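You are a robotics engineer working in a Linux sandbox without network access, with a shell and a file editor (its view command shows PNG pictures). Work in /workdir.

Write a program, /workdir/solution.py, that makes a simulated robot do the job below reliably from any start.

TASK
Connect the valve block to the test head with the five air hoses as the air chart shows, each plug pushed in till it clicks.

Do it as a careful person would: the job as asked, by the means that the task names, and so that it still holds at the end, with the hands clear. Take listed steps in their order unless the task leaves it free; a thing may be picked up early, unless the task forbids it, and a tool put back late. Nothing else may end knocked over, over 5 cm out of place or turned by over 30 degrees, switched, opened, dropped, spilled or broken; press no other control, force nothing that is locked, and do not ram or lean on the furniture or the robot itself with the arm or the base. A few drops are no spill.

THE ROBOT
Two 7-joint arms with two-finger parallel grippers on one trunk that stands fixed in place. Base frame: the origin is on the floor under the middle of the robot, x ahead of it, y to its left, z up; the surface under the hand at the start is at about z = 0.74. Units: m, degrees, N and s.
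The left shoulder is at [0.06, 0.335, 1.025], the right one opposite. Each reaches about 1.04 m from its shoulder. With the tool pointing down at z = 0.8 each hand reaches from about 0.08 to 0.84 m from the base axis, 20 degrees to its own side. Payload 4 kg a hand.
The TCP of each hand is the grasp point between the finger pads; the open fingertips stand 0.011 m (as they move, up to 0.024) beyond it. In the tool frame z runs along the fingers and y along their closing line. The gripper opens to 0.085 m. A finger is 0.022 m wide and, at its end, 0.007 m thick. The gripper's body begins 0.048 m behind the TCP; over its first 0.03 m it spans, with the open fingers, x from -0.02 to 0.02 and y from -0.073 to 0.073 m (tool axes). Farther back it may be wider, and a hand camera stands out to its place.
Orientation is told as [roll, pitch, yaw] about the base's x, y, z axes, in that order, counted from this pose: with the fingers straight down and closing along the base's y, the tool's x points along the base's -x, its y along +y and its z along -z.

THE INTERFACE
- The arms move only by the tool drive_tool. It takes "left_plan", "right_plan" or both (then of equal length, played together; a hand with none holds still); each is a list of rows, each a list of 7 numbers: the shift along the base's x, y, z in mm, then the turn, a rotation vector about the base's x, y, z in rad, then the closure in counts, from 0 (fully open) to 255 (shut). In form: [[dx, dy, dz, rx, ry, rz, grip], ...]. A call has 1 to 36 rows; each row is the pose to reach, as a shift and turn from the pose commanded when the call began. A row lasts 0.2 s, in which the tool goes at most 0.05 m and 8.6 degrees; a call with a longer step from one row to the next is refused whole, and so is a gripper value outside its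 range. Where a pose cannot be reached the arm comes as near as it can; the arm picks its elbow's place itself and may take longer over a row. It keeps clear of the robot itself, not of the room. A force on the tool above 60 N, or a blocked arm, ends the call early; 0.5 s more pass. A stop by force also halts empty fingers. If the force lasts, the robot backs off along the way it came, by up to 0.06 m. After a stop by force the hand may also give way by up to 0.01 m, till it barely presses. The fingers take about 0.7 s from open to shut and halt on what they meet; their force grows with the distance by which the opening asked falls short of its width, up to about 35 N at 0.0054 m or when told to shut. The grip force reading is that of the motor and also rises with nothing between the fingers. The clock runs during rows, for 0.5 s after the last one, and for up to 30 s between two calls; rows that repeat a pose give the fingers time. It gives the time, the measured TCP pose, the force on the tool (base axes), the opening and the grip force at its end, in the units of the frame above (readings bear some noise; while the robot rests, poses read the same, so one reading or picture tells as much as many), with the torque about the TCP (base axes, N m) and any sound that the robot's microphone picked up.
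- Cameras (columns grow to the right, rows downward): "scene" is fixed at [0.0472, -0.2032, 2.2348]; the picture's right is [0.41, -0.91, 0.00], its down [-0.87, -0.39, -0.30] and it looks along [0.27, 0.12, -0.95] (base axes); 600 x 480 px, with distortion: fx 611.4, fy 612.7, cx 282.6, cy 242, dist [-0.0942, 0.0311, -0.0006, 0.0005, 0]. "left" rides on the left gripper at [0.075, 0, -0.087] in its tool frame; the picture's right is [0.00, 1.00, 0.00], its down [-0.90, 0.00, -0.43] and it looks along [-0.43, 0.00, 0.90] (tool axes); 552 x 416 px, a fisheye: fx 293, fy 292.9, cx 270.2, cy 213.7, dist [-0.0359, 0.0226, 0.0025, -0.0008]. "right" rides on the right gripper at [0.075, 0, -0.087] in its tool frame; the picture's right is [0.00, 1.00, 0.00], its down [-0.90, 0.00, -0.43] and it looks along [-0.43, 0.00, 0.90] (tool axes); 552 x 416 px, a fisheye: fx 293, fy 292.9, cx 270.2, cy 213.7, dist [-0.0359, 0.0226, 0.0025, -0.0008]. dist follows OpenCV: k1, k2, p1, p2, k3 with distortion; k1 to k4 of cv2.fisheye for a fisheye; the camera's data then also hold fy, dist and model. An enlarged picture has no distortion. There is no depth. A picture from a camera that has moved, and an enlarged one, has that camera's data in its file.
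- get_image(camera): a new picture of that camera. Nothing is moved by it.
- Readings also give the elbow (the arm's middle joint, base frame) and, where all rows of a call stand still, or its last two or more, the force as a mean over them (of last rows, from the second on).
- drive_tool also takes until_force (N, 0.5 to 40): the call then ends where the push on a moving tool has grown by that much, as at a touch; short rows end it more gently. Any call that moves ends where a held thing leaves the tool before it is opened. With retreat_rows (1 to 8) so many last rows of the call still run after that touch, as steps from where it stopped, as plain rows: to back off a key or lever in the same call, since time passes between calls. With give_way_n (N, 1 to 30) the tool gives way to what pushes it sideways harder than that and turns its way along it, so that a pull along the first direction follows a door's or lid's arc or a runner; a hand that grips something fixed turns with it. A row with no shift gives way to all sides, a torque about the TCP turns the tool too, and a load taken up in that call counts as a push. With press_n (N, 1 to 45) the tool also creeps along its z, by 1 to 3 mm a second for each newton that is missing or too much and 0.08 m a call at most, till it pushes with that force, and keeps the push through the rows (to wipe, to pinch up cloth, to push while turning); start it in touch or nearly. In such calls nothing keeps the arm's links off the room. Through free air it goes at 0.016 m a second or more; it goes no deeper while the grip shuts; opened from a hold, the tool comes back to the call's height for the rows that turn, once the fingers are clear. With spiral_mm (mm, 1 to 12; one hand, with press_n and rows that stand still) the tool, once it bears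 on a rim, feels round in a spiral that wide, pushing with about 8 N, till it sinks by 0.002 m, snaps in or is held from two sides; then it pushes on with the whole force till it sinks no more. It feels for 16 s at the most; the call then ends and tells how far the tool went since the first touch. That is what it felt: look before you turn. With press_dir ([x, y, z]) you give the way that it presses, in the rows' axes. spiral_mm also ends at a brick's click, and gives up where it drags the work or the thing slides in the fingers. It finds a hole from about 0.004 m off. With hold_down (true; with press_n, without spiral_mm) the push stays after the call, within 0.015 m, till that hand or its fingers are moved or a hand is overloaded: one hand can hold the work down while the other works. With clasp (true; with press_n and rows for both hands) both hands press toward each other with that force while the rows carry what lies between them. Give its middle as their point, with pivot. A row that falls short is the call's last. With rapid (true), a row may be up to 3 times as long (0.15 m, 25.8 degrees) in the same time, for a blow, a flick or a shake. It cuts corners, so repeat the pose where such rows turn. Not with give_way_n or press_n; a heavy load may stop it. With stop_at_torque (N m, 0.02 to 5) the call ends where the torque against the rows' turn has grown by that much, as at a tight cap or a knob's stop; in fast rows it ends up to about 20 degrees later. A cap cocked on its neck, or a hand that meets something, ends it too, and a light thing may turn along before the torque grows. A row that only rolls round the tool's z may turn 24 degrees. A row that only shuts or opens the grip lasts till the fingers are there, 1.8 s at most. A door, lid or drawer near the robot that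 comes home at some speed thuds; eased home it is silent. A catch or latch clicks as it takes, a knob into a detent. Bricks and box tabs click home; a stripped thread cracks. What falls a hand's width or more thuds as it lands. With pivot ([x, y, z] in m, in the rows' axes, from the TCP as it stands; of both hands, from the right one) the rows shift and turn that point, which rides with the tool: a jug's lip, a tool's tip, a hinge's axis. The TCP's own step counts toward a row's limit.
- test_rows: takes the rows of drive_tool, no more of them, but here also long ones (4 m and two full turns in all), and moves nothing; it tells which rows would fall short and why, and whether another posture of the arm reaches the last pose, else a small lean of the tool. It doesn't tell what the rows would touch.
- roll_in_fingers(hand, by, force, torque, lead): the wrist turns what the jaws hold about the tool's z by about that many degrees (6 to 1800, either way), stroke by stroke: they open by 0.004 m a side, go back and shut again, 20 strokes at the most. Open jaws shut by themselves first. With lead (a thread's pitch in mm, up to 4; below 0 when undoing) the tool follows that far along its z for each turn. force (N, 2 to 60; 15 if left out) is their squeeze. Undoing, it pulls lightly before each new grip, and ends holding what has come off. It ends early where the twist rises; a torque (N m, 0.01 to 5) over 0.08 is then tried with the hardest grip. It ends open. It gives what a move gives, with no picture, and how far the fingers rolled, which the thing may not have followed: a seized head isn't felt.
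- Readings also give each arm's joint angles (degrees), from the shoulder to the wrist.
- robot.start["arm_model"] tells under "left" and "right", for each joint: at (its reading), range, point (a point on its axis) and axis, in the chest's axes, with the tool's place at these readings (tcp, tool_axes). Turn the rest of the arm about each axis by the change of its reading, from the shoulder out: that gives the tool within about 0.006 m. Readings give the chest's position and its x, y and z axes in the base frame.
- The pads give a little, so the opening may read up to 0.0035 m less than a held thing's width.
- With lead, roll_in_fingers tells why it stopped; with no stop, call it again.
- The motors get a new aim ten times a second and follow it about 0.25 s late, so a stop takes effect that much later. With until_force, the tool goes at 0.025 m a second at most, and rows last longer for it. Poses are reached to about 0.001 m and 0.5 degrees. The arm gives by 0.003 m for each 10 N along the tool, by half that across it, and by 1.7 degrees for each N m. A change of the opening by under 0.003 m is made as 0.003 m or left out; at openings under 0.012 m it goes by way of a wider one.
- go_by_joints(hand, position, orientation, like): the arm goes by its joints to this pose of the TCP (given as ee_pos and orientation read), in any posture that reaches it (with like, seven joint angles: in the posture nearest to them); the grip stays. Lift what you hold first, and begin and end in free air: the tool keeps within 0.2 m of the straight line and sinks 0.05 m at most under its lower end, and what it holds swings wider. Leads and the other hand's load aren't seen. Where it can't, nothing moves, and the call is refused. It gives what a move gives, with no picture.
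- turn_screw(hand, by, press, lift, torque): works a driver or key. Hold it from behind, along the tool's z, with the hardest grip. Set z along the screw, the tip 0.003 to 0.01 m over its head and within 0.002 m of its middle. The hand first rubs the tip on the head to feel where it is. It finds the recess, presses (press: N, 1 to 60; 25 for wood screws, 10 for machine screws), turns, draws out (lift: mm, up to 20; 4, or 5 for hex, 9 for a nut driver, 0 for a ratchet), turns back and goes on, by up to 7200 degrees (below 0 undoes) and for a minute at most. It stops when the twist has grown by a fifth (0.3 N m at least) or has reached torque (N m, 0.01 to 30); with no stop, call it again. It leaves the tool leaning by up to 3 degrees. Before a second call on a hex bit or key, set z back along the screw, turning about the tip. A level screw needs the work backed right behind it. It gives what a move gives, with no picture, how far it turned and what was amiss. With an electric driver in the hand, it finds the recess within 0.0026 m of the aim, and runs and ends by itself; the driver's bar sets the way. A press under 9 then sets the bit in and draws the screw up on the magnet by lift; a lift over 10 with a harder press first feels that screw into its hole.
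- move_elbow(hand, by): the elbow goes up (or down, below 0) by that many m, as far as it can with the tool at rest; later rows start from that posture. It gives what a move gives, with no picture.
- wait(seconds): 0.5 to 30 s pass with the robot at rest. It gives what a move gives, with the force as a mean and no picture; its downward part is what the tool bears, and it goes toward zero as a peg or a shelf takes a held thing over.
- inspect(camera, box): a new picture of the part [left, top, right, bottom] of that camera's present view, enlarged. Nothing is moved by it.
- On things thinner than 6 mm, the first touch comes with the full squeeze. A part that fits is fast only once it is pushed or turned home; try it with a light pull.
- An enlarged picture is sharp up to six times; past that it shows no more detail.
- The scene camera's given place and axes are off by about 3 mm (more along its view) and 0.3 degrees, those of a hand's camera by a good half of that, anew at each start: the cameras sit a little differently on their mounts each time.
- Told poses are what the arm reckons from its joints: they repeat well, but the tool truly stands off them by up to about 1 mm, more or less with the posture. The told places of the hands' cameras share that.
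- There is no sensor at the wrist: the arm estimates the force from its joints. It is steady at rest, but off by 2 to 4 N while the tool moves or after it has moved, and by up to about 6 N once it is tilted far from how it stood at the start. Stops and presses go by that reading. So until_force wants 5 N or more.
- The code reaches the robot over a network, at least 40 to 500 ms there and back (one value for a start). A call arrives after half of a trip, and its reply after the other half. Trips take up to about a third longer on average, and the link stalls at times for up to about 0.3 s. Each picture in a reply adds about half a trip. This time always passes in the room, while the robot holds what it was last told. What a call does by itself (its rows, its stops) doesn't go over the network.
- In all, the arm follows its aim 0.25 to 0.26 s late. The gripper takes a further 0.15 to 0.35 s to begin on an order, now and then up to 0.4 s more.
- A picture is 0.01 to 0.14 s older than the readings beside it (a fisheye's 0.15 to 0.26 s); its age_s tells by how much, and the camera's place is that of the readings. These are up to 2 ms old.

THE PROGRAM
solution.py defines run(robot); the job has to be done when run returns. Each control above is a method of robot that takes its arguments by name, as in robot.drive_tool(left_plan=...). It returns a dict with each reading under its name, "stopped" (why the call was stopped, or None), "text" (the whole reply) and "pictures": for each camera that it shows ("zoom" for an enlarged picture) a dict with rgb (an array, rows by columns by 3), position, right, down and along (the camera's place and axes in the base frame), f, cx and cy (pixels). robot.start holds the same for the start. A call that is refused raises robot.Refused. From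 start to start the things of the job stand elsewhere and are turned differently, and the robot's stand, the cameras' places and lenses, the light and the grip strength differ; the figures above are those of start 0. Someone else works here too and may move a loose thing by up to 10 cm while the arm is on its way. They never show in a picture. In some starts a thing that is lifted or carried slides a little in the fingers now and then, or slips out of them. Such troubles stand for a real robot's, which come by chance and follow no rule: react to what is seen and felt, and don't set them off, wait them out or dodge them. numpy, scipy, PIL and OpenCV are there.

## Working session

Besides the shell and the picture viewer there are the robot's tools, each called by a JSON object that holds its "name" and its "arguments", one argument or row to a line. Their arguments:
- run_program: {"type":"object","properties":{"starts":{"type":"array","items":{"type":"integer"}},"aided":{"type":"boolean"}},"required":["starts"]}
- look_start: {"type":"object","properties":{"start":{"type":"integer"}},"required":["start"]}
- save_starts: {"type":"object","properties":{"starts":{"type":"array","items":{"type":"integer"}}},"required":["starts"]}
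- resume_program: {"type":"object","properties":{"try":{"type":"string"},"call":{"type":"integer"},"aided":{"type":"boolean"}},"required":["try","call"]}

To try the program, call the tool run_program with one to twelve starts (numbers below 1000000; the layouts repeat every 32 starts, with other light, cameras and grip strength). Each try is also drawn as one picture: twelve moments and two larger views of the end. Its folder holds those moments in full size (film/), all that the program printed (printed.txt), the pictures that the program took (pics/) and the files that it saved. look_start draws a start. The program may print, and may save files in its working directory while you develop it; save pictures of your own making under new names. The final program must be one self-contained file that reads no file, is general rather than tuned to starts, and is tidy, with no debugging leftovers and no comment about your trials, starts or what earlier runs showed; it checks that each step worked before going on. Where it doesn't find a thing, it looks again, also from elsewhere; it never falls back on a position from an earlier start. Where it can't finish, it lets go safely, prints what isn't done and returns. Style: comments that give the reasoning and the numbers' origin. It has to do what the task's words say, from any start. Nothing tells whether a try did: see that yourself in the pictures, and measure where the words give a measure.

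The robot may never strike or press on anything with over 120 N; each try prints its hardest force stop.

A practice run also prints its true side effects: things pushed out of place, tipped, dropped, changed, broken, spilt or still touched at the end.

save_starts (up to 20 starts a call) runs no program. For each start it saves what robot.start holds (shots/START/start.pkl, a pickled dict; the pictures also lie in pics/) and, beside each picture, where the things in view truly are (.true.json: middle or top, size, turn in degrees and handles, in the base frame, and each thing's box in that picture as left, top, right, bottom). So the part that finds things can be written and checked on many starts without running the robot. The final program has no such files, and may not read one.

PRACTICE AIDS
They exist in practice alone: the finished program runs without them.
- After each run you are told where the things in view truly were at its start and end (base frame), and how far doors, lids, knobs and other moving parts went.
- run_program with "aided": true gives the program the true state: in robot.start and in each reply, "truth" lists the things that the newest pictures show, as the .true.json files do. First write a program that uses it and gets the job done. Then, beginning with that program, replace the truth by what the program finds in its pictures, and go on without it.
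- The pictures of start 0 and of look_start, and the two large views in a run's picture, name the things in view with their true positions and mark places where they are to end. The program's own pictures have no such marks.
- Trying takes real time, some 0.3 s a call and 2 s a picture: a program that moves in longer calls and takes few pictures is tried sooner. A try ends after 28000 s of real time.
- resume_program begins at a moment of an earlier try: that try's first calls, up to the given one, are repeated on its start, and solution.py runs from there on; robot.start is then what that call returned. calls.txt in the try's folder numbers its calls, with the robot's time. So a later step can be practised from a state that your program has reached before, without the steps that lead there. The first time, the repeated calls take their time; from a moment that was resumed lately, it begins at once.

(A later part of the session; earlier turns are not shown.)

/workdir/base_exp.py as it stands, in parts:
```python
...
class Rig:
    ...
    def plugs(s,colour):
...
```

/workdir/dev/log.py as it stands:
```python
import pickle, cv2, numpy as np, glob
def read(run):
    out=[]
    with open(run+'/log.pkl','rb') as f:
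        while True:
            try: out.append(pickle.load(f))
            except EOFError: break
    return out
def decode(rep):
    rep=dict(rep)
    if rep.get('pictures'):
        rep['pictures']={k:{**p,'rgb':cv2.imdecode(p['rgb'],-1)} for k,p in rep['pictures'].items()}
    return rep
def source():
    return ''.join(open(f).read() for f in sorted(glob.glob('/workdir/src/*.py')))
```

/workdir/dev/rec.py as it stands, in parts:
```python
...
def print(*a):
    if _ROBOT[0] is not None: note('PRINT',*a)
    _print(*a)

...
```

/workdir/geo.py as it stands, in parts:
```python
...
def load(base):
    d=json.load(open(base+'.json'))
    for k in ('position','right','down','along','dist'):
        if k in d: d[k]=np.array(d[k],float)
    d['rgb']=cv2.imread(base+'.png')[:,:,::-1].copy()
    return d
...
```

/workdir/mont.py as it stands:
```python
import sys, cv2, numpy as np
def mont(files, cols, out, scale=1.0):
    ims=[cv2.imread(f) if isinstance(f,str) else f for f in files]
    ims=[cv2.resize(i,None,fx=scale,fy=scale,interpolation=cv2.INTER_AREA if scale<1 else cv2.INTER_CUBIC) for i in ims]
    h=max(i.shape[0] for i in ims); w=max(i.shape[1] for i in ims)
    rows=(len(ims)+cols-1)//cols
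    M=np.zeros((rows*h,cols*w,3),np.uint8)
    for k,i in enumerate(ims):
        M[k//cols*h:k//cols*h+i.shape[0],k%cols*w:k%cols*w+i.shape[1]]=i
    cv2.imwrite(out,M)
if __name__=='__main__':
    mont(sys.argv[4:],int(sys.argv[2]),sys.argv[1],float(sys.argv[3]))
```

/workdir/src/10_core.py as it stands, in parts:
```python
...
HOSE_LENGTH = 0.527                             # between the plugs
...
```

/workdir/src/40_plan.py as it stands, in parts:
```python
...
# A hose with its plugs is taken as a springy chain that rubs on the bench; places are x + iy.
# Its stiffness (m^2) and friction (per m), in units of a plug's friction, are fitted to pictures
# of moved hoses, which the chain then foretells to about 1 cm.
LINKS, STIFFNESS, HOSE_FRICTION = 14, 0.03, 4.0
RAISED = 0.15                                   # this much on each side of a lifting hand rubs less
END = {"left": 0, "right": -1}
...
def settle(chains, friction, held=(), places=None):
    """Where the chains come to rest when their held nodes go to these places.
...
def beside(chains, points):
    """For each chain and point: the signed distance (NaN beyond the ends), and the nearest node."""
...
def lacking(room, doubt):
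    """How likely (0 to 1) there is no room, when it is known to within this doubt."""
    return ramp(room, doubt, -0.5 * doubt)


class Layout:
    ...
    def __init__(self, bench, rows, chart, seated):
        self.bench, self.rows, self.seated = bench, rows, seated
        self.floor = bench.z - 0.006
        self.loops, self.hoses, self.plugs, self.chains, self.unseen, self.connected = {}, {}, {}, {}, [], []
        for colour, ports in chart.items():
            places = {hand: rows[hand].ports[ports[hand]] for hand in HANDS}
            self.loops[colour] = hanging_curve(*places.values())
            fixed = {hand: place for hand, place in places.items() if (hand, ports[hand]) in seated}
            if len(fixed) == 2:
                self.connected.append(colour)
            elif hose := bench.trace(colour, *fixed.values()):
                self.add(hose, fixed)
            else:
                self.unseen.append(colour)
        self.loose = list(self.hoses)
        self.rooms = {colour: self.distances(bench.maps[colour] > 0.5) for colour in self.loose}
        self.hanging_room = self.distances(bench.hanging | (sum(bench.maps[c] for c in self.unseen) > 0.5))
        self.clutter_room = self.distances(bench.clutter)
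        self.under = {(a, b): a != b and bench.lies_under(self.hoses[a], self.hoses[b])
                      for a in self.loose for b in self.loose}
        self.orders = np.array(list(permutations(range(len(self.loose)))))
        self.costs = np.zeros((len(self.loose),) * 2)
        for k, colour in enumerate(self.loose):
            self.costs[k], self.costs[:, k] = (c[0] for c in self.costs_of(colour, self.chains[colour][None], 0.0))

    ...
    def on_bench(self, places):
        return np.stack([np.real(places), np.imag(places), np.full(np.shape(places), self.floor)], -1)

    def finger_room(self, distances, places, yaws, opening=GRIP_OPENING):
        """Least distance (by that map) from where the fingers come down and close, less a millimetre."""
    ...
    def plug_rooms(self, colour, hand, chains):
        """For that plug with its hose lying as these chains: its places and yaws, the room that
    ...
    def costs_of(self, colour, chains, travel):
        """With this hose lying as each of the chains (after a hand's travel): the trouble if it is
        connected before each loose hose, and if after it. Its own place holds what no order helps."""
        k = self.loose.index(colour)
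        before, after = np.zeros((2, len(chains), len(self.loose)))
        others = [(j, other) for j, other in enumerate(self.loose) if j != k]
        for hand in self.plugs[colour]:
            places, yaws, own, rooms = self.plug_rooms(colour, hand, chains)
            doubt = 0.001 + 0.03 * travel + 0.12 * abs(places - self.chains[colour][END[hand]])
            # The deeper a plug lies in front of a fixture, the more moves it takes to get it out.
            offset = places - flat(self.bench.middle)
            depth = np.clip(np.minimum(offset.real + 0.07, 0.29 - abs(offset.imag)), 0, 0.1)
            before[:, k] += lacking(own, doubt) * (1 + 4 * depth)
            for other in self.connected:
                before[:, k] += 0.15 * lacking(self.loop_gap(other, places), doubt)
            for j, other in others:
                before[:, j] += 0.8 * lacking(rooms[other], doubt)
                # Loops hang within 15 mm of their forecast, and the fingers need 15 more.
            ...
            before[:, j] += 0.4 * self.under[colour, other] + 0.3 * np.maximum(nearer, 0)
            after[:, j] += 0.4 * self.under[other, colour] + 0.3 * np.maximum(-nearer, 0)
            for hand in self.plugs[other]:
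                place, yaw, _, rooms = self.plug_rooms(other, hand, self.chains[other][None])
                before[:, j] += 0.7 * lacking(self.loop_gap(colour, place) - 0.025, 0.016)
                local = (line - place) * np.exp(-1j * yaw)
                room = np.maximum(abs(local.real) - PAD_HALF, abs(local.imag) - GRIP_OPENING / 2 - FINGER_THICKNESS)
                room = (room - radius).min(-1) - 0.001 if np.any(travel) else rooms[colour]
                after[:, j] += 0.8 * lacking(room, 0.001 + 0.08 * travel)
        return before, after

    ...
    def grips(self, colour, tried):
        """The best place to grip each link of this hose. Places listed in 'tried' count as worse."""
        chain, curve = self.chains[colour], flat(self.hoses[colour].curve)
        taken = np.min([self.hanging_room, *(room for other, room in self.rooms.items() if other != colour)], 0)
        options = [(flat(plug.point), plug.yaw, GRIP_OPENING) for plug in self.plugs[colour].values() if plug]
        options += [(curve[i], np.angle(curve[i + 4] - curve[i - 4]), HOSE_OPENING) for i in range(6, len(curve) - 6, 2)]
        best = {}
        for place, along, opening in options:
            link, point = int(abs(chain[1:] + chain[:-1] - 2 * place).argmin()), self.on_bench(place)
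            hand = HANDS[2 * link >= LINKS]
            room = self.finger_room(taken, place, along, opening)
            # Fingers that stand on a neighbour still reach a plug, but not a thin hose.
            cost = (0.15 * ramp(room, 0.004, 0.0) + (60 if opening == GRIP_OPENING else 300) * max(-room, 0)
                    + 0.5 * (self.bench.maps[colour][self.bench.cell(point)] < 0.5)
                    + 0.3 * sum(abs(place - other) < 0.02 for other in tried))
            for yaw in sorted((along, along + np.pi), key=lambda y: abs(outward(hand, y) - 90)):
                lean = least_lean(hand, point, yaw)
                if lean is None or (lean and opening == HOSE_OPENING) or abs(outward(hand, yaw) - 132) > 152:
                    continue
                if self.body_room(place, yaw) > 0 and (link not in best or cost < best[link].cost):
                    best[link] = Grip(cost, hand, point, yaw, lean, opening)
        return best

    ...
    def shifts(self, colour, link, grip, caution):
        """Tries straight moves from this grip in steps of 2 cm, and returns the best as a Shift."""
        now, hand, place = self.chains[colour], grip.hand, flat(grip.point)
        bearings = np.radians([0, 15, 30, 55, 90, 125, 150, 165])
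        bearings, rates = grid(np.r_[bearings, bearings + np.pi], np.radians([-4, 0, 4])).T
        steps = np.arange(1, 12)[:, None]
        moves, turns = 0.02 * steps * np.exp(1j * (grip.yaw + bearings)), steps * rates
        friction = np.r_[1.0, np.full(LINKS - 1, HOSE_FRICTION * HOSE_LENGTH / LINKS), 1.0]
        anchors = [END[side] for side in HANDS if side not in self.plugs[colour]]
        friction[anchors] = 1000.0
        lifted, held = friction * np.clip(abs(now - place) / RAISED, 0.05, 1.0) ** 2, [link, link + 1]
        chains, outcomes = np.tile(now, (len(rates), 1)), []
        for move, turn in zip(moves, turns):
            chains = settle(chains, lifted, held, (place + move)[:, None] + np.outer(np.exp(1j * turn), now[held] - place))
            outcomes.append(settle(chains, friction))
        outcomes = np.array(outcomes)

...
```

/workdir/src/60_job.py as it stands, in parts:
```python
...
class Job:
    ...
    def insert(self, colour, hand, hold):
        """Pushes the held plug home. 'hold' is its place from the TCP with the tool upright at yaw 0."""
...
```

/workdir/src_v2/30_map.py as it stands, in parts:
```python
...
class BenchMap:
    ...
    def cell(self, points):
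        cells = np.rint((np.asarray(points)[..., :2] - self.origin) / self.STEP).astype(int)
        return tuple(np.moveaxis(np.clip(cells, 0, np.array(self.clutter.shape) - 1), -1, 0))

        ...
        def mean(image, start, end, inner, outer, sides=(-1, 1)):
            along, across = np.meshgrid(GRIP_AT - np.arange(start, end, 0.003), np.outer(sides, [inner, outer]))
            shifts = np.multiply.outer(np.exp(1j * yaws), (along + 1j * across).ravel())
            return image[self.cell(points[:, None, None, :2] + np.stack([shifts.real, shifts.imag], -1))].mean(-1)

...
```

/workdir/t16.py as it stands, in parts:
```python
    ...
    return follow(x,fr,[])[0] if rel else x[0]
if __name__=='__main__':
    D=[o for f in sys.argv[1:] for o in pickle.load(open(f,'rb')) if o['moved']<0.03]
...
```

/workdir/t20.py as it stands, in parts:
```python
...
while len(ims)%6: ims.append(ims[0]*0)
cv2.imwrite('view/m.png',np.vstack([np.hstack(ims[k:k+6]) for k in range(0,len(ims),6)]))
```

```bash
cd /workdir; cat > dev/brief.py <<'EOF'
import sys,re
for d in sys.argv[1:]:
    T=open(d+'/notes.txt').read().splitlines()
    n=lambda k:sum(k in l for l in T)
    print('==',d,'rounds',n(' round '),'holds',n(' hold '),'presses',n(' press '))
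    for k,l in enumerate(T):
        w=l.split()
        if w[1]=='PRINT' and 'cpu' not in l and 'All five' not in l or w[1]=='unwind': print('  ',l[:150])
        if w[1]=='press' and '] 0 ' in l: print('  ',l[:150])
        if w[1]=='hold':
            m=re.search(r'\] (\S+) (\S+) \[.*tilt (\S+)',l)
            if m and (abs(float(m[1])-float(m[3]))>2.5 or float(m[2])<0.2 or abs(float(m[3]))>6): print('  ',l[:150])
EOF
python3 dev/brief.py runs/020*; grep round runs/020_start16/notes.txt | cut -c1-130; python3 mont.py view/a.png 4 0.6 runs/020_start16/map_*.png
```

```text
== runs/020_start0 rounds 10 holds 10 presses 10
== runs/020_start11 rounds 13 holds 10 presses 11
   [0] unwind right [117.3, -37.2, 76.6, 92.5, 36.3, 95.9, 140.4]
   [117] press white right [ 9.8 -0.5  1. ] [0.2 0.3 1.2] 0  [ 10.6  -0.3 -18. ] tilt -2 yaw 90.0
== runs/020_start12 rounds 8 holds 10 presses 10
== runs/020_start13 rounds 9 holds 11 presses 10
   [132] hold blue left [ 10.    0.1 -17. ] 24.4 0.34822336 [ 10.2  -0.6 -18.4] tilt 30 yaw 89.0
   [132] PRINT Trying again: the blue plug has shifted too far in the left hand
   [135] PRINT Trying again: stopped in row 23 (left hand): the force on the tool changed by as much as was asked; the commanded pose now lies on the row
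   [180] hold blue right [ 13.    0.3 -17.4] 6.75 0.32796755 [ 12.5   0.1 -17.9] tilt 7 yaw 89.0
== runs/020_start16 rounds 25 holds 10 presses 11
   [0] unwind right [39.4, 13.5, 61.8, 88.5, -11.9, 85.1, -157.2]
   [119] press white left [ 9.5  0.  -0.8] [-0.1  0.9 -1.4] 0  [ 10.9   0.7 -17.2] tilt -0 yaw 90.0
== runs/020_start19 rounds 9 holds 10 presses 10
   [46] PRINT Trying again: stopped in row 2 (left hand): the force on the tool changed by as much as was asked; the commanded pose now lies on the row's
   [192] unwind right [-168.6, -2.9, -173.2, 104.7, 0.0, 72.2, 175.5]
[19] round red 1.21 shift green right g0.73 at [ 0.582 -0.494] yaw 292 by [-0.032 -0.051] turn 12 o24
[30] round white 1.39 shift yellow right g0.92 at [ 0.519 -0.327] yaw -84 by [ 0.023 -0.032] turn 0 o17
[41] round white 1.1 shift yellow left g0.69 at [0.462 0.021] yaw 90 by [0.016 0.012] turn 4 o17
[52] round yellow 1.11 shift yellow left g0.69 at [0.461 0.105] yaw 104 by [ 0.019 -0.007] turn 4 o17
[63] round white 1.1 shift yellow left g0.68 at [0.478 0.087] yaw 99 by [0.02  0.003] turn 4 o17
[74] round white 1.1 shift yellow left g0.68 at [0.492 0.108] yaw 101 by [ 0.018 -0.008] turn 0 o17
[85] round yellow 1.1 shift yellow left g0.67 at [0.505 0.021] yaw 83 by [ 0.02  -0.002] turn 4 o17
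[96] round yellow 1.1 shift yellow left g0.65 at [0.518 0.099] yaw 96 by [-0.08  -0.008] turn 0 o17
[107] round white 1.07 shift yellow right g0.63 at [ 0.496 -0.174] yaw -72 by [ 0.019 -0.006] turn -4 o17
[134] round red 1.58 shift yellow left g1.17 at [0.45  0.054] yaw 102 by [0.014 0.015] turn 4 o17
[145] round red 2.2 shift yellow left g1.78 at [0.458 0.084] yaw 101 by [0.014 0.014] turn 0 o17
[156] round red 2.13 shift yellow left g1.72 at [0.471 0.063] yaw 90 by [0.02 0.  ] turn 0 o17
[167] round red 2.2 shift yellow left g1.69 at [0.483 0.042] yaw 86 by [ 0.02  -0.002] turn 0 o17
[178] round red 2.2 shift yellow left g1.67 at [0.501 0.126] yaw 93 by [ 0.002 -0.04 ] turn 8 o17
[189] round red 2.2 shift yellow left g1.78 at [0.498 0.063] yaw 90 by [0.01  0.017] turn 4 o17
[200] round red 2.2 shift yellow left g1.79 at [0.501 0.084] yaw 87 by [ 0.02  -0.001] turn 4 o17
[211] round red 2.2 shift yellow left g1.67 at [0.507 0.045] yaw 72 by [ 0.008 -0.039] turn 8 o17
[222] round red 2.2 shift yellow left g1.75 at [0.544 0.13 ] yaw 75 by [0.   0.04] turn 0 o24
[233] round red 2.2 shift yellow left g1.67 at [0.528 0.117] yaw 74 by [ 0.038 -0.011] turn 0 o17
[244] round red 1.8 shift yellow left g1.04 at [0.539 0.054] yaw 57 by [-0.06  -0.002] turn 0 o17
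[255] round red 1.8 shift yellow right g1.75 at [ 0.457 -0.237] yaw -72 by [ 0.06  -0.053] turn 0 o17
[266] round green 0.937 shift green right g0.59 at [ 0.529 -0.48 ] yaw -66 by [ 0.016 -0.012] turn 4 o17
[290] round yellow 0 None
[314] round red 0 None
[338] round blue 0 None
```

View /workdir/view/a.png

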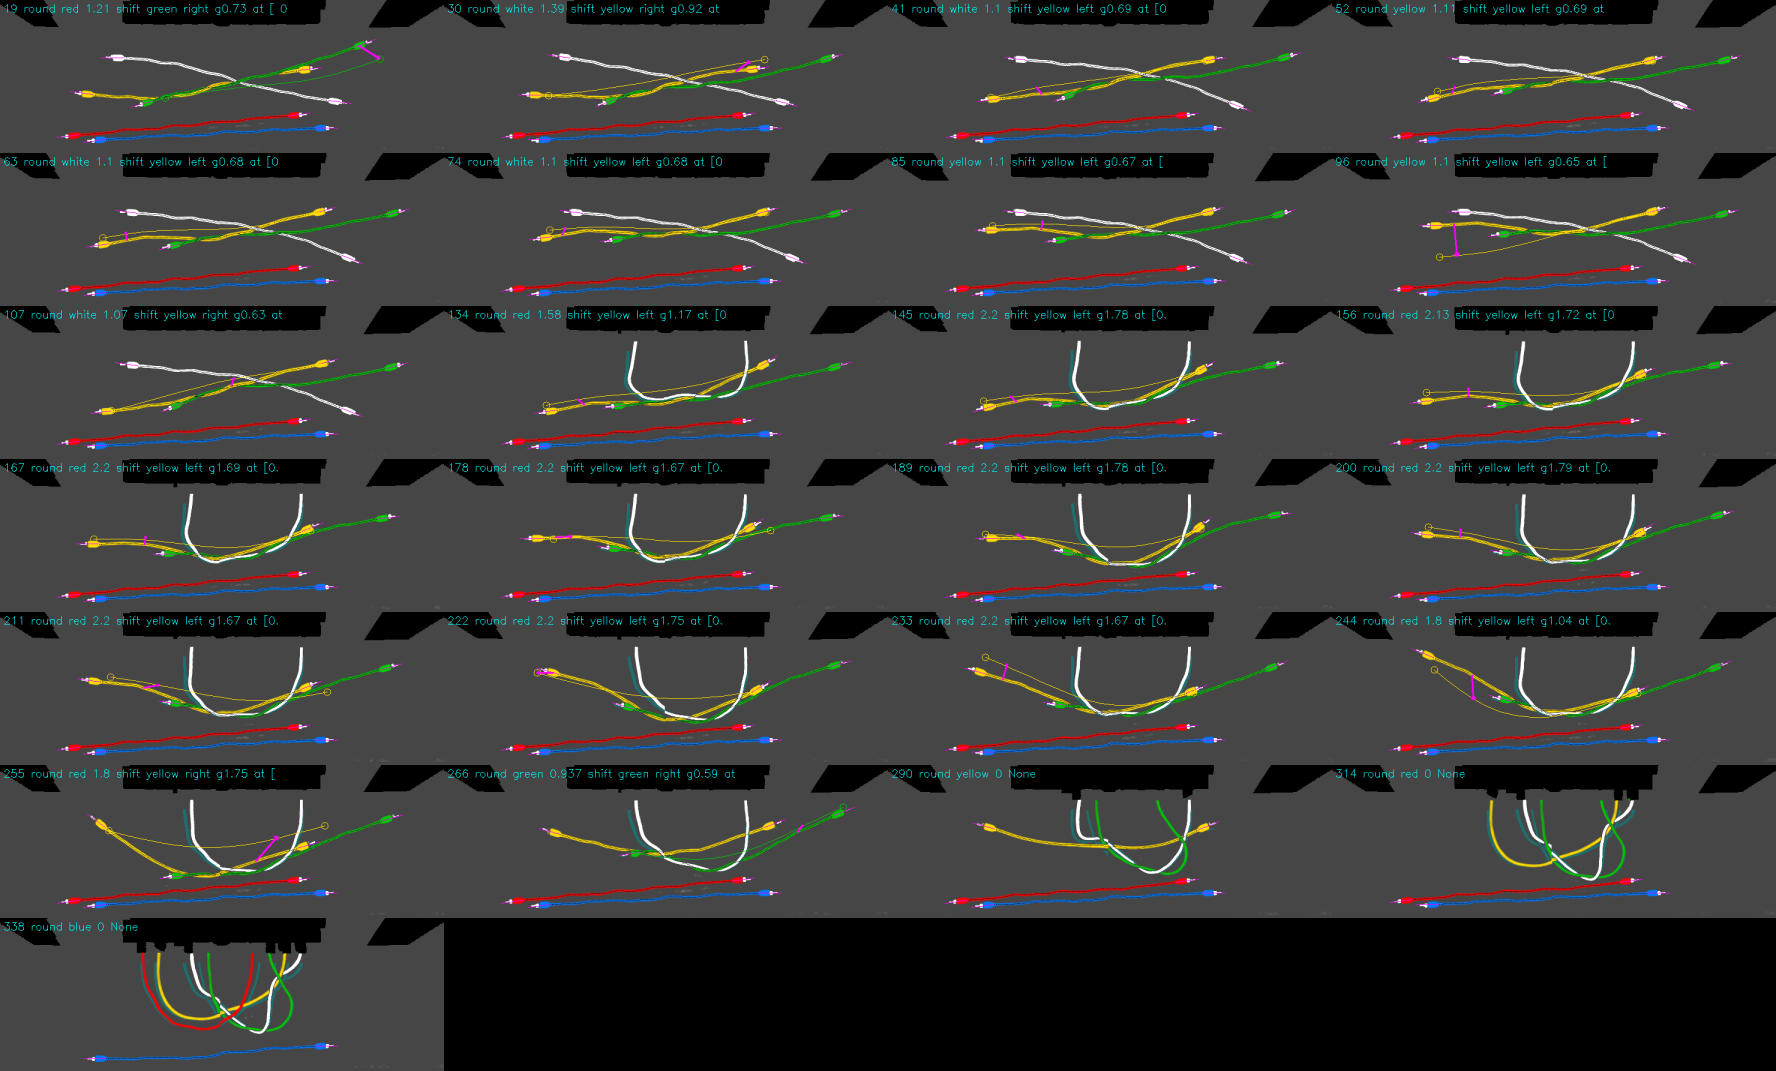

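```bash
cd /workdir; cat > t21.py <<'EOF'
import sys; sys.path.insert(0,'dev')
from replay import *
def data(pattern):
    D=[]
    for d in sorted(sum((glob.glob(p) for p in pattern.split()),[])):
        F=sorted(glob.glob(d+'/chains_*.pkl')); T=open(d+'/notes.txt').read().splitlines()
        for f,g in zip(F,F[1:]):
            i,j=int(f[-7:-4]),int(g[-7:-4])
            if any(i<int(l[1:l.index(']')])<=j and (' hold ' in l or 'PRINT' in l) for l in T): continue
            (A,sh),(B,_)=pickle.load(open(f,'rb')),pickle.load(open(g,'rb'))
            if not sh or sh[0] not in B: continue
            c=sh[0]; moved=sum(abs(A[o]-B[o]).mean() for o in A if o!=c and o in B)
            D.append(dict(d=d,i=i,c=c,a=A[c],b=B[c],at=sh[1],by=sh[2],turn=sh[3],o=sh[4],pred=sh[5],moved=moved,others=[A[o] for o in A if o!=c]))
    return D
if __name__=='__main__':
    D=data('runs/018* runs/019* runs/02*'); print(len(D)); pickle.dump(D,open('/tmp/D2.pkl','wb'))
    ims=[]
    for o in D:
        im=np.full((150,330,3),40,np.uint8); c0=o['a'].mean()
        px=lambda z:np.column_stack([165-(z-c0).imag*450,75-(z-c0).real*450]).astype(np.int32)
        for z in o['others']: cv2.polylines(im,[px(z)],False,(80,80,80),1)
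        for z,col in ((o['a'],(160,160,160)),(o['pred'],(0,0,255)),(o['b'],(0,255,0))):
            cv2.polylines(im,[px(z)],False,col,1,cv2.LINE_AA)
            for e in px(z)[[0,-1]]: cv2.circle(im,tuple(map(int,e)),2,col,-1)
        p=px(np.array([o['at'],o['at']+o['by']])); cv2.arrowedLine(im,tuple(map(int,p[0])),tuple(map(int,p[1])),(255,0,255),1)
        cv2.putText(im,'%s %d'%(o['d'][5:],o['i']),(2,10),0,0.35,(255,255,0),1); ims.append(im)
    ims=[im for im,o in zip(ims,D) if not (o['d'].endswith('020_start16') and o['i']>110)]
    while len(ims)%6: ims.append(ims[0]*0)
    cv2.imwrite('view/m.png',np.vstack([np.hstack(ims[k:k+6]) for k in range(0,len(ims),6)]))
EOF
python3 t21.py; ls /tmp/*.pkl *.pkl 2>/dev/null
```

```text
68
/tmp/D2.pkl
```

View /workdir/view/m.png

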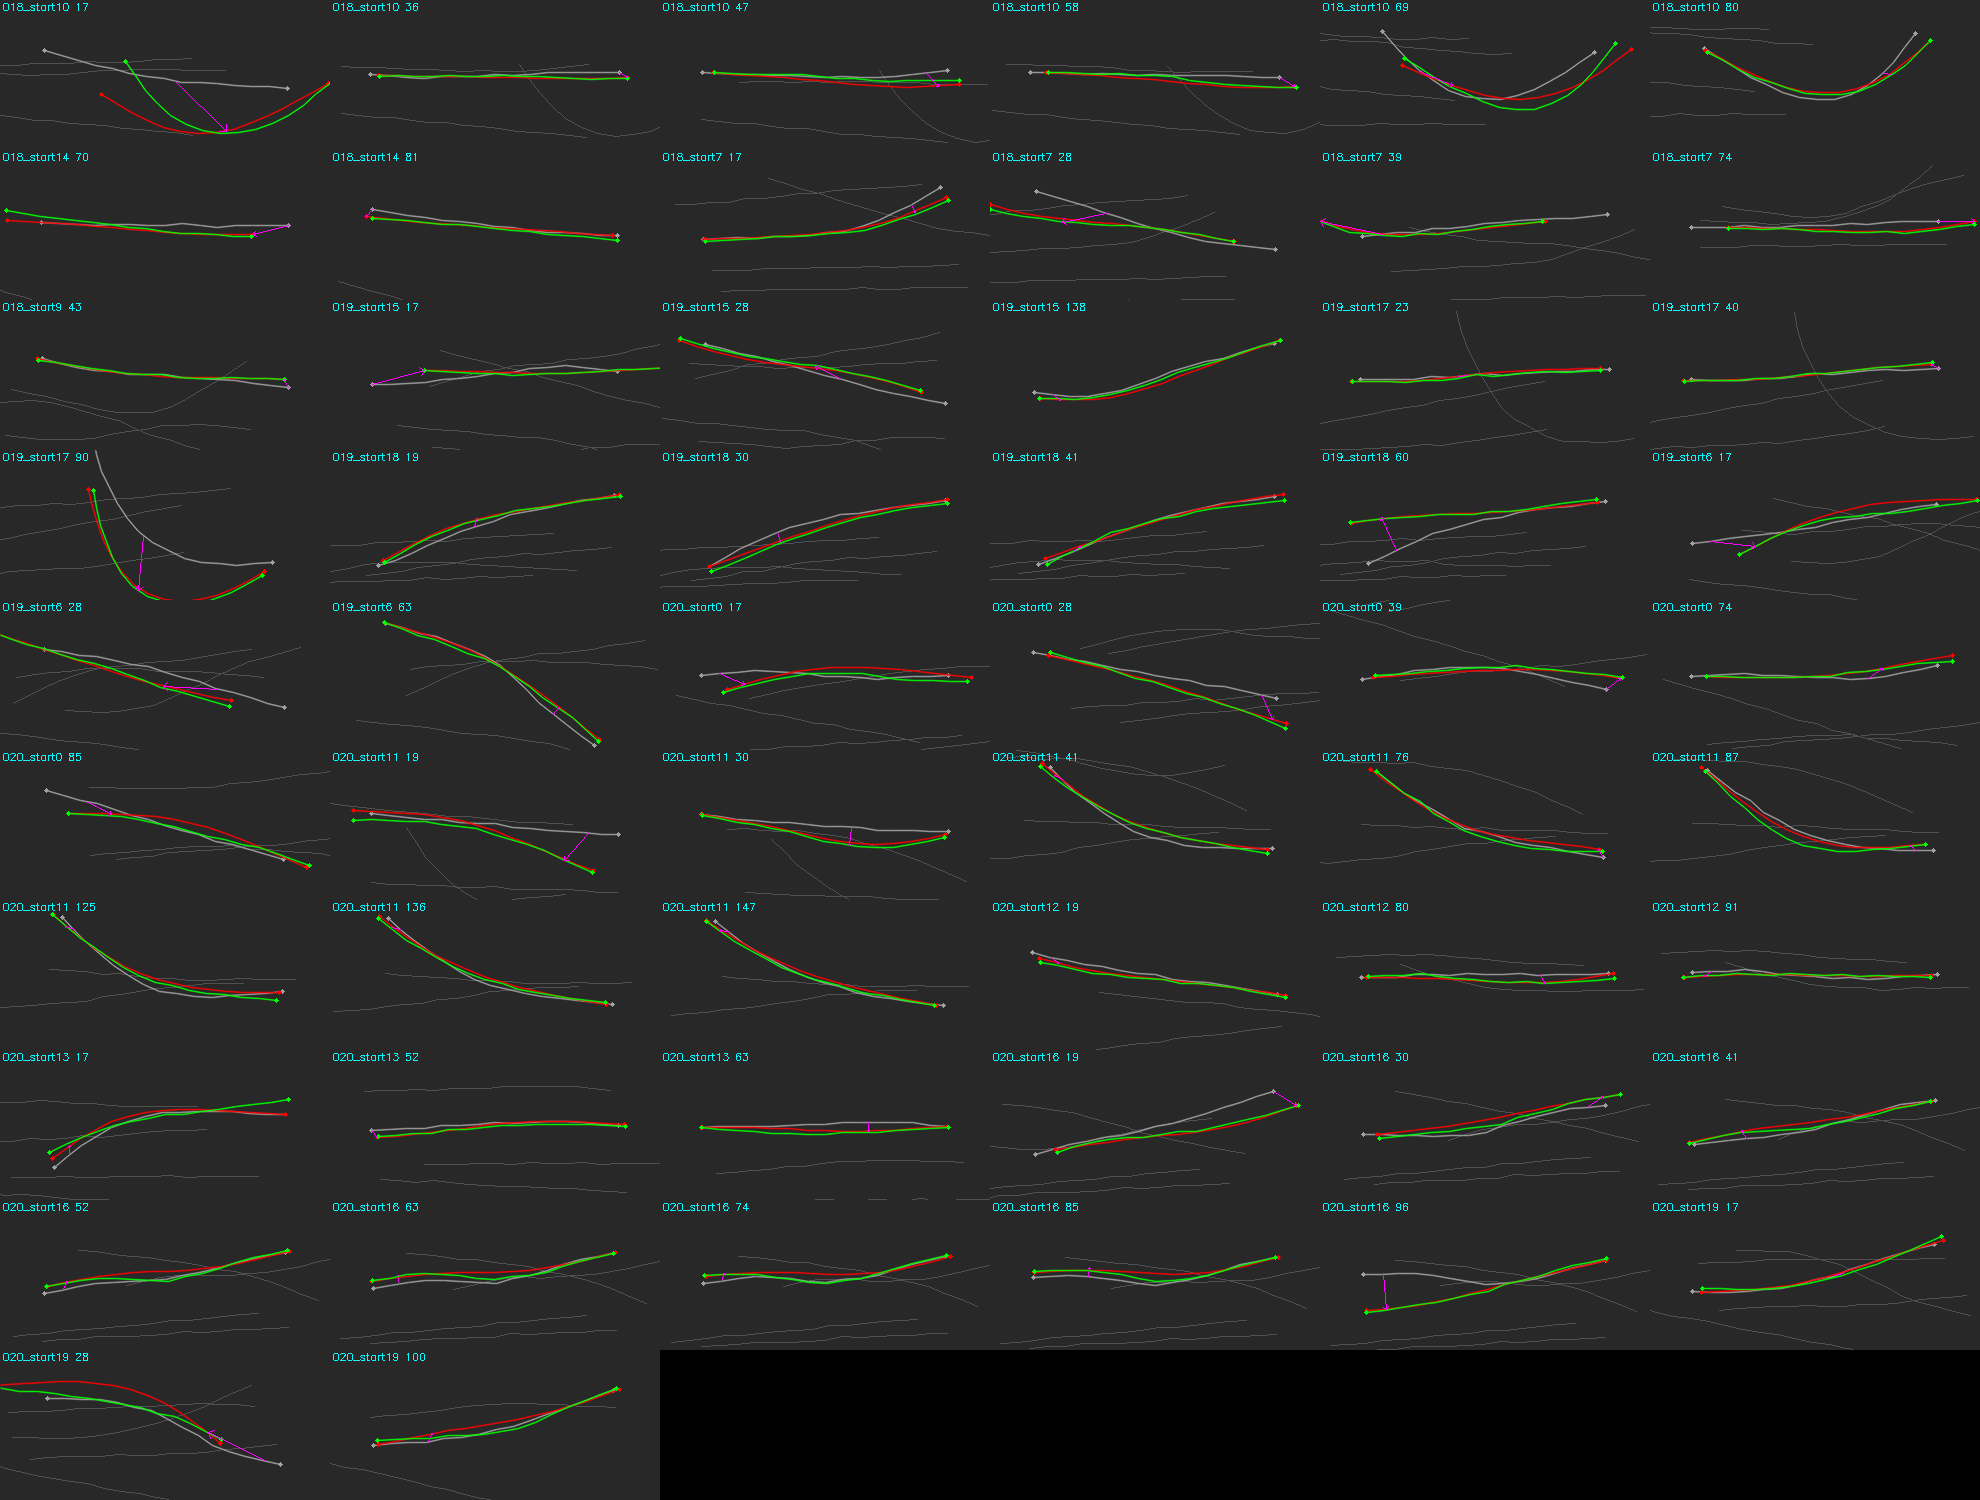

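```bash
cd /workdir; cat > t22.py <<'EOF'
import sys; sys.path.insert(0,'dev')
import replay as R
from replay import *
D=[o for o in pickle.load(open('/tmp/D2.pkl','rb')) if not (o['d'].endswith('020_start16') and o['i']>110)]
def predict(o,HF,RA,K,near=0.012):
    now=o['a']; place=o['at']; link=int(abs(now[1:]+now[:-1]-2*place).argmin()); held=[link,link+1]
    fr=np.r_[1.0,np.full(LINKS-1,HF*HOSE_LENGTH/LINKS),1.0]
    if o['others']:
        oth=np.concatenate([np.interp(np.linspace(0,LINKS,150),np.arange(LINKS+1),z) for z in o['others']])
        fr=fr+K*(abs(now[:,None]-oth).min(1)<near)
    lifted=fr*np.clip(abs(now-place)/RA,0.05,1)**2
    n=int(round(abs(o['by'])/0.02)); x=now[None]
    for s in range(1,n+1):
        x=settle(x,lifted,held,(place+o['by']*s/n+np.exp(1j*o['turn']*s/n)*(now[held]-place))[None])
    return settle(x,fr)[0]
def err(*a):
    e=np.array([abs(predict(o,*a)-o['b']) for o in D]); return '%.1f/%.1f'%(1000*e[:,[0,-1]].mean(),1000*e.mean())
print('still %.1f'%(1000*np.mean([abs(o['a']-o['b']) for o in D])))
for st in (0.015,0.02,0.03,0.045):
    R.STIFFNESS=st
    for HF in (2,4,8):
        print(st,HF,' | '.join(' '.join(err(HF,RA,K) for K in (0,0.2,0.5,1.0)) for RA in (0.1,0.15,0.22)))
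EOF
python3 t22.py
```

```text
still 40.6
0.015 2 8.2/8.2 7.8/7.2 8.0/7.6 9.0/9.1 | 8.1/8.2 7.6/7.2 7.8/7.5 8.9/9.2 | 7.8/8.3 7.4/7.2 7.5/7.5 8.8/9.4
0.015 4 8.2/7.6 8.0/7.3 8.3/7.9 9.5/9.4 | 8.0/7.6 7.8/7.2 8.1/7.8 9.2/9.3 | 7.7/7.6 7.5/7.1 7.8/7.7 9.2/9.5
0.015 8 8.5/7.8 8.6/7.9 9.0/8.6 10.5/10.4 | 8.3/7.7 8.3/7.8 8.8/8.5 10.2/10.3 | 8.0/7.7 8.0/7.8 8.5/8.6 9.9/10.4
0.02 2 7.9/8.0 7.6/7.0 7.5/7.1 8.1/8.2 | 7.8/8.0 7.4/7.0 7.4/7.0 7.9/8.1 | 7.7/8.1 7.3/7.1 7.3/7.0 7.8/8.1
0.02 4 7.6/7.2 7.5/6.8 7.5/7.0 8.2/8.2 | 7.5/7.1 7.3/6.7 7.3/6.9 8.0/8.1 | 7.4/7.2 7.2/6.8 7.2/6.8 7.9/8.1
0.02 8 7.7/7.1 7.7/7.0 7.9/7.4 8.4/8.3 | 7.5/7.0 7.5/6.9 7.6/7.3 8.3/8.3 | 7.3/7.1 7.3/6.9 7.4/7.3 8.1/8.4
0.03 2 8.0/8.4 7.6/7.1 7.4/6.9 7.4/7.2 | 8.0/8.4 7.6/7.2 7.4/6.9 7.4/7.2 | 8.3/8.6 7.9/7.4 7.7/7.1 7.7/7.2
0.03 4 7.6/7.2 7.3/6.7 7.2/6.6 7.3/7.0 | 7.5/7.2 7.3/6.7 7.2/6.6 7.2/6.9 | 7.8/7.5 7.6/6.9 7.5/6.7 7.5/7.0
0.03 8 7.3/6.8 7.2/6.6 7.2/6.7 7.4/7.1 | 7.2/6.8 7.2/6.6 7.1/6.6 7.2/7.0 | 7.4/6.9 7.4/6.7 7.3/6.7 7.4/7.1
0.045 2 9.2/9.3 8.7/7.8 8.3/7.3 8.0/7.2 | 9.3/9.4 8.8/7.9 8.5/7.4 8.2/7.3 | 9.7/9.6 9.3/8.2 8.9/7.6 8.7/7.5
0.045 4 8.3/7.8 8.0/7.0 7.7/6.8 7.5/6.7 | 8.5/7.9 8.2/7.1 7.9/6.8 7.7/6.8 | 8.9/8.2 8.6/7.4 8.4/7.1 8.2/7.0
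0.045 8 7.5/6.9 7.3/6.6 7.2/6.5 7.1/6.6 | 7.6/6.9 7.5/6.7 7.3/6.5 7.2/6.6 | 8.1/7.2 7.9/6.9 7.8/6.7 7.7/6.7
```

```bash
cd /workdir; cat > t23.py <<'EOF'
exec(open('t22.py').read().split("def err")[0])
rows=[]
for o in D:
    p=predict(o,6,0.15,0.4); lat=beside(o['b'][None],p)[0][0]; plat=beside(o['a'][None],p)[0][0]
    for k in range(LINKS+1): rows.append((abs(o['a'][k]-o['at']),abs(o['by']),abs(p[k]-o['a'][k]),abs(lat[k]),abs(p[k]-o['b'][k]),k in (0,LINKS),abs(plat[k])))
A=np.array(rows); A=A[~np.isnan(A[:,3])]
for name,sel in (('all',A[:,5]>=0),('ends',A[:,5]>0)):
  print(name)
  for t0,t1 in ((0,0.03),(0.03,0.07),(0.07,0.3)):
    print(t0,t1,end=': ')
    for d0,d1 in ((0,0.03),(0.03,0.1),(0.1,0.25),(0.25,0.6)):
        k=sel&(A[:,1]>t0)&(A[:,1]<=t1)&(A[:,0]>=d0)&(A[:,0]<d1)
        if k.any(): print('n%d lat %.1f/%.1f tot %.1f'%(k.sum(),*(1000*np.percentile(A[k,3],[50,85])),1000*np.median(A[k,4])),end=' | ')
    print()
EOF
python3 t23.py
```

```text
all
0 0.03: n34 lat 2.7/5.0 tot 2.9 | n99 lat 2.5/6.6 tot 3.0 | n145 lat 3.1/9.5 tot 4.2 | n187 lat 2.9/7.5 tot 4.5 | 
0.03 0.07: n13 lat 4.4/5.9 tot 4.4 | n33 lat 3.2/9.7 tot 3.8 | n52 lat 5.7/10.3 tot 5.9 | n67 lat 3.3/7.5 tot 4.6 | 
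0.07 0.3: n18 lat 3.2/4.8 tot 3.7 | n42 lat 3.1/8.6 tot 3.9 | n69 lat 7.1/19.3 tot 7.5 | n81 lat 6.5/16.8 tot 7.2 | 
ends
0 0.03: n6 lat 1.8/3.4 tot 3.2 | n14 lat 1.7/9.6 tot 2.7 | n11 lat 2.7/10.7 tot 2.8 | n31 lat 2.9/8.7 tot 4.5 | 
0.03 0.07: n3 lat 0.7/2.3 tot 3.7 | n5 lat 4.4/11.1 tot 10.3 | n3 lat 7.6/10.4 tot 8.2 | n11 lat 2.9/8.4 tot 4.5 | 
0.07 0.3: n3 lat 4.6/5.1 tot 5.7 | n6 lat 2.5/4.8 tot 3.1 | n5 lat 13.3/14.5 tot 13.5 | n14 lat 6.6/22.3 tot 7.4 | 
```

```bash
cd /workdir; cp -r src src_v3; python3 - <<'EOF'
s=open('src/40_plan.py').read()
s=s.replace("""# Its stiffness (m^2) and friction (per m), in units of a plug's friction, are fitted to pictures
# of moved hoses, which the chain then foretells to about 1 cm.
LINKS, STIFFNESS, HOSE_FRICTION = 14, 0.03, 4.0
""","""# Its stiffness (m^2) and friction (per m, and where it touches another hose), in units of a plug's
# friction, are fitted to pictures of moved hoses.
LINKS, STIFFNESS, HOSE_FRICTION, CROSSING_FRICTION = 14, 0.03, 6.0, 0.4
""")
s=s.replace("""        for hand in self.plugs[colour]:
            places, yaws, own, rooms = self.plug_rooms(colour, hand, chains)
            doubt = 0.001 + 0.03 * travel + 0.12 * abs(places - self.chains[colour][END[hand]])
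""","""        # A hose is mapped to 1 mm; five of six forecasts for a moved one hold to within this doubt.
        doubt = 0.007 + 0.08 * travel if np.any(travel) else 0.001
        for hand in self.plugs[colour]:
            places, yaws, own, rooms = self.plug_rooms(colour, hand, chains)
""")
s=s.replace("0.8 * lacking(room, 0.001 + 0.08 * travel)","0.8 * lacking(room, doubt)")
s=s.replace("""        taken = np.min([self.hanging_room, *(room for other, room in self.rooms.items() if other != colour)], 0)
        options""","""        options""")
s=s.replace("room = self.finger_room(taken, place, along, opening)","room = self.finger_room(self.free[colour], place, along, opening)")
s=s.replace("""        self.clutter_room = self""","""        self.free = {colour: np.min([self.hanging_room, *(self.rooms[c] for c in self.loose if c != colour)], 0)
                     for colour in self.loose}
        self.clutter_room = self""")
s=s.replace("""                    + 0.3 * sum(abs(place - other) < 0.02 for other in tried))""","""                    + sum(0.3 if abs(place - other) < 0.02 else 0.1 for other in tried))""")
s=s.replace('''"""The best place to grip each link of this hose. Places listed in 'tried' count as worse."""''','''"""The best place to grip each link of this hose. Earlier grips ('tried') count against it."""''')
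s=s.replace("""        anchors = [END""","""        friction += CROSSING_FRICTION * (self.free[colour][self.bench.cell(self.on_bench(now))] < 0.009)
        anchors = [END""")
open('src/40_plan.py','w').write(s)
EOF
cat t17.py; python3 t17.py 020_start16:41 020_start16:63 020_start16:145 020_start16:200 020_start11:41 020_start11:125 019_start18:19 018_start10:17 018_start10:28 019_start17:23 019_start15:39 018_start14:17
```

```text
exec(open('dev/replay.py').read())
import time
ims=[]
jobs=[(a.split(':')[0],int(a.split(':')[1])) if ':' in a else (RUNS[int(a)],None) for a in sys.argv[1:]] or [(RUNS[k],None) for k in sorted(RUNS)]
for d,i in jobs:
    P=Past(d); Y=P.layout(i); im=render(Y); t=time.time()
    s=Y.best_shift(defaultdict(list)); T=Y.troubles(Y.costs); n=Y.next_hose(Counter())
    txt='%s T%.2f %s next %s'%(d.split('start')[1],T.min(),''.join(Y.loose[k][0] for k in Y.orders[T.argmin()]),n)
    if s:
        txt+=' gain %.2f'%s.gain
        pts=np.array([px(Y,Y.on_bench(z)) for z in s.outcome]); cv2.polylines(im,[pts],False,PAL[s.colour],1)
        for e in (0,-1): cv2.circle(im,tuple(map(int,pts[e])),6,PAL[s.colour],1)
        cv2.arrowedLine(im,px(Y,s.grip.point),px(Y,s.grip.point+s.move),(255,0,255),2)
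    print('%.1fs'%(time.time()-t),end=' '); ims.append(finish(im,txt))
mont(ims,3,'view/a.png',0.8)Traceback (most recent call last):
  File "/workdir/t17.py", line 6, in <module>
    P=Past(d); Y=P.layout(i); im=render(Y); t=time.time()
  File "<string>", line 18, in __init__
  File "/workdir/dev/log.py", line 4, in read
    with open(run+'/log.pkl','rb') as f:
         ~~~~^^^^^^^^^^^^^^^^^^^^^
FileNotFoundError: [Errno 2] No such file or directory: '020_start16/log.pkl'
```

View /workdir/view/a.png

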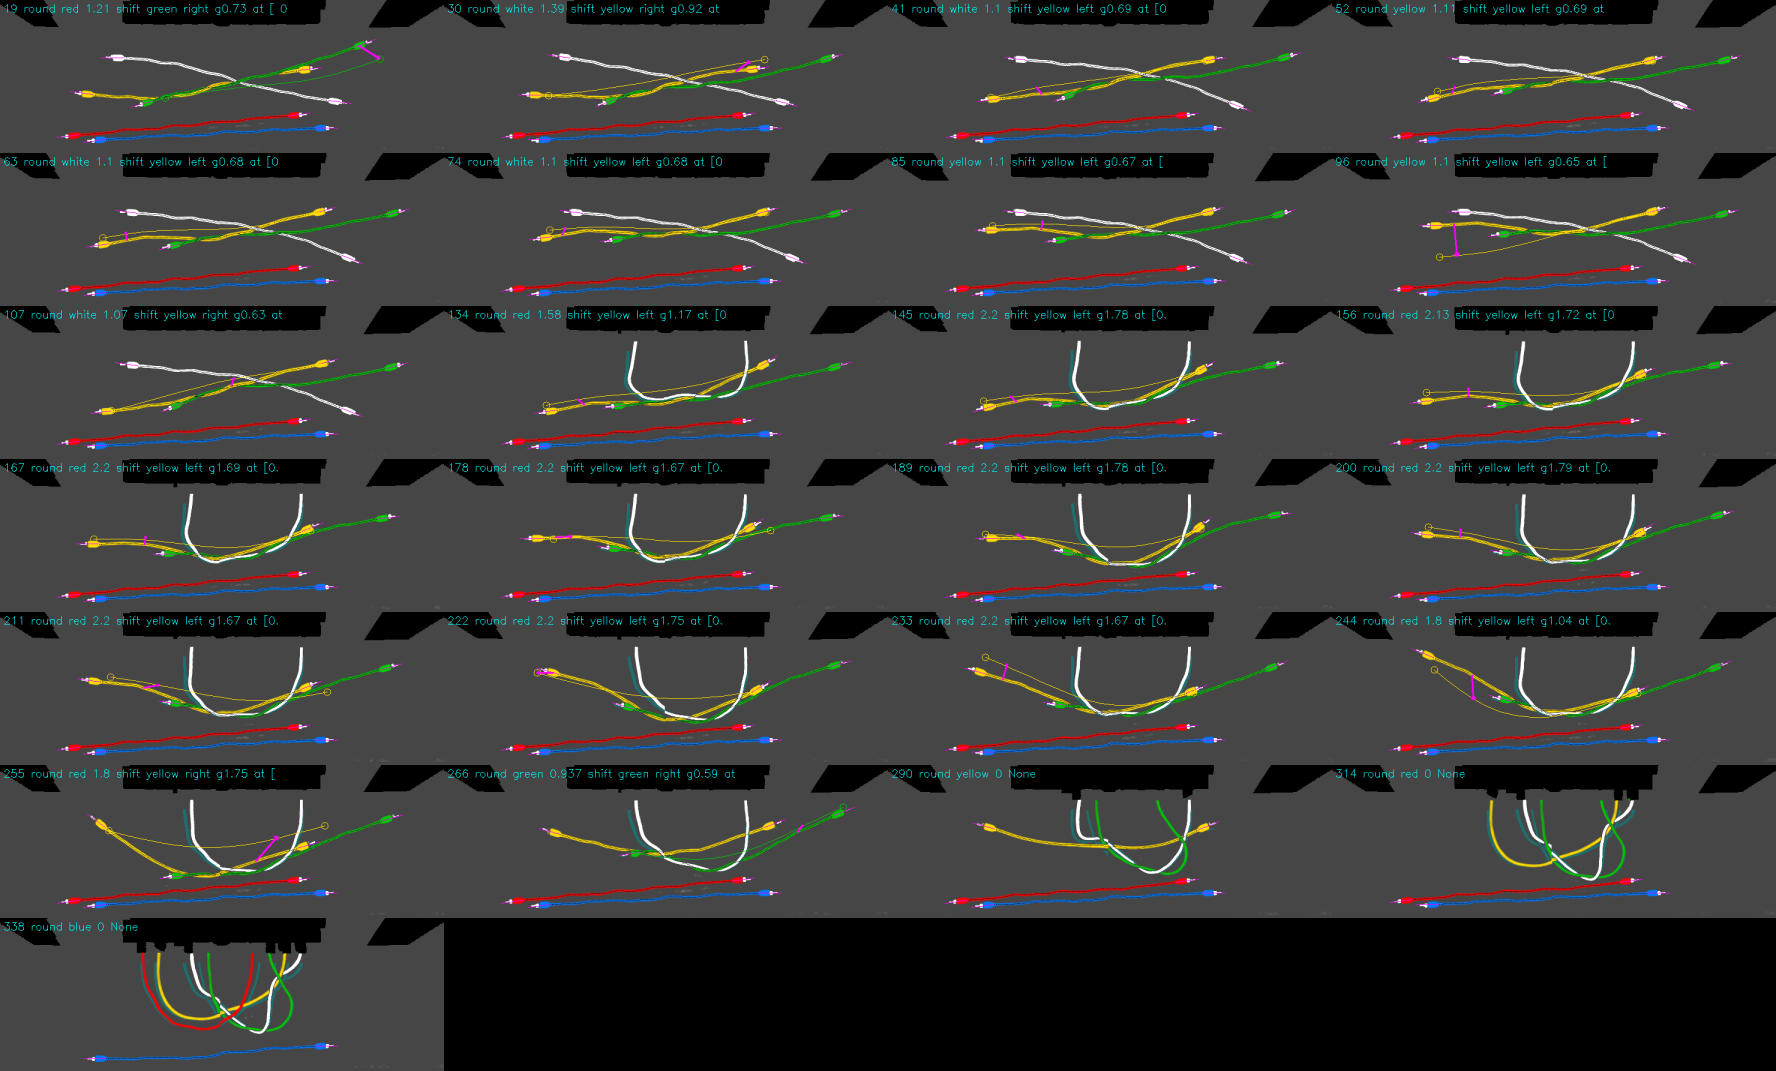

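```bash
cd /workdir; sed -i "s|(a.split(':')\[0\],|('runs/'+a.split(':')[0],|" t17.py; python3 t17.py 020_start16:41 020_start16:63 020_start16:145 020_start16:200 020_start11:41 020_start11:125 019_start18:19 018_start10:17 018_start10:28 019_start17:23 019_start15:39 018_start14:17
```

```text
3.2s 3.0s 1.7s 1.8s 1.9s 0.8s 2.0s 1.4s 2.8s 2.6s 0.4s 0.2s 
```

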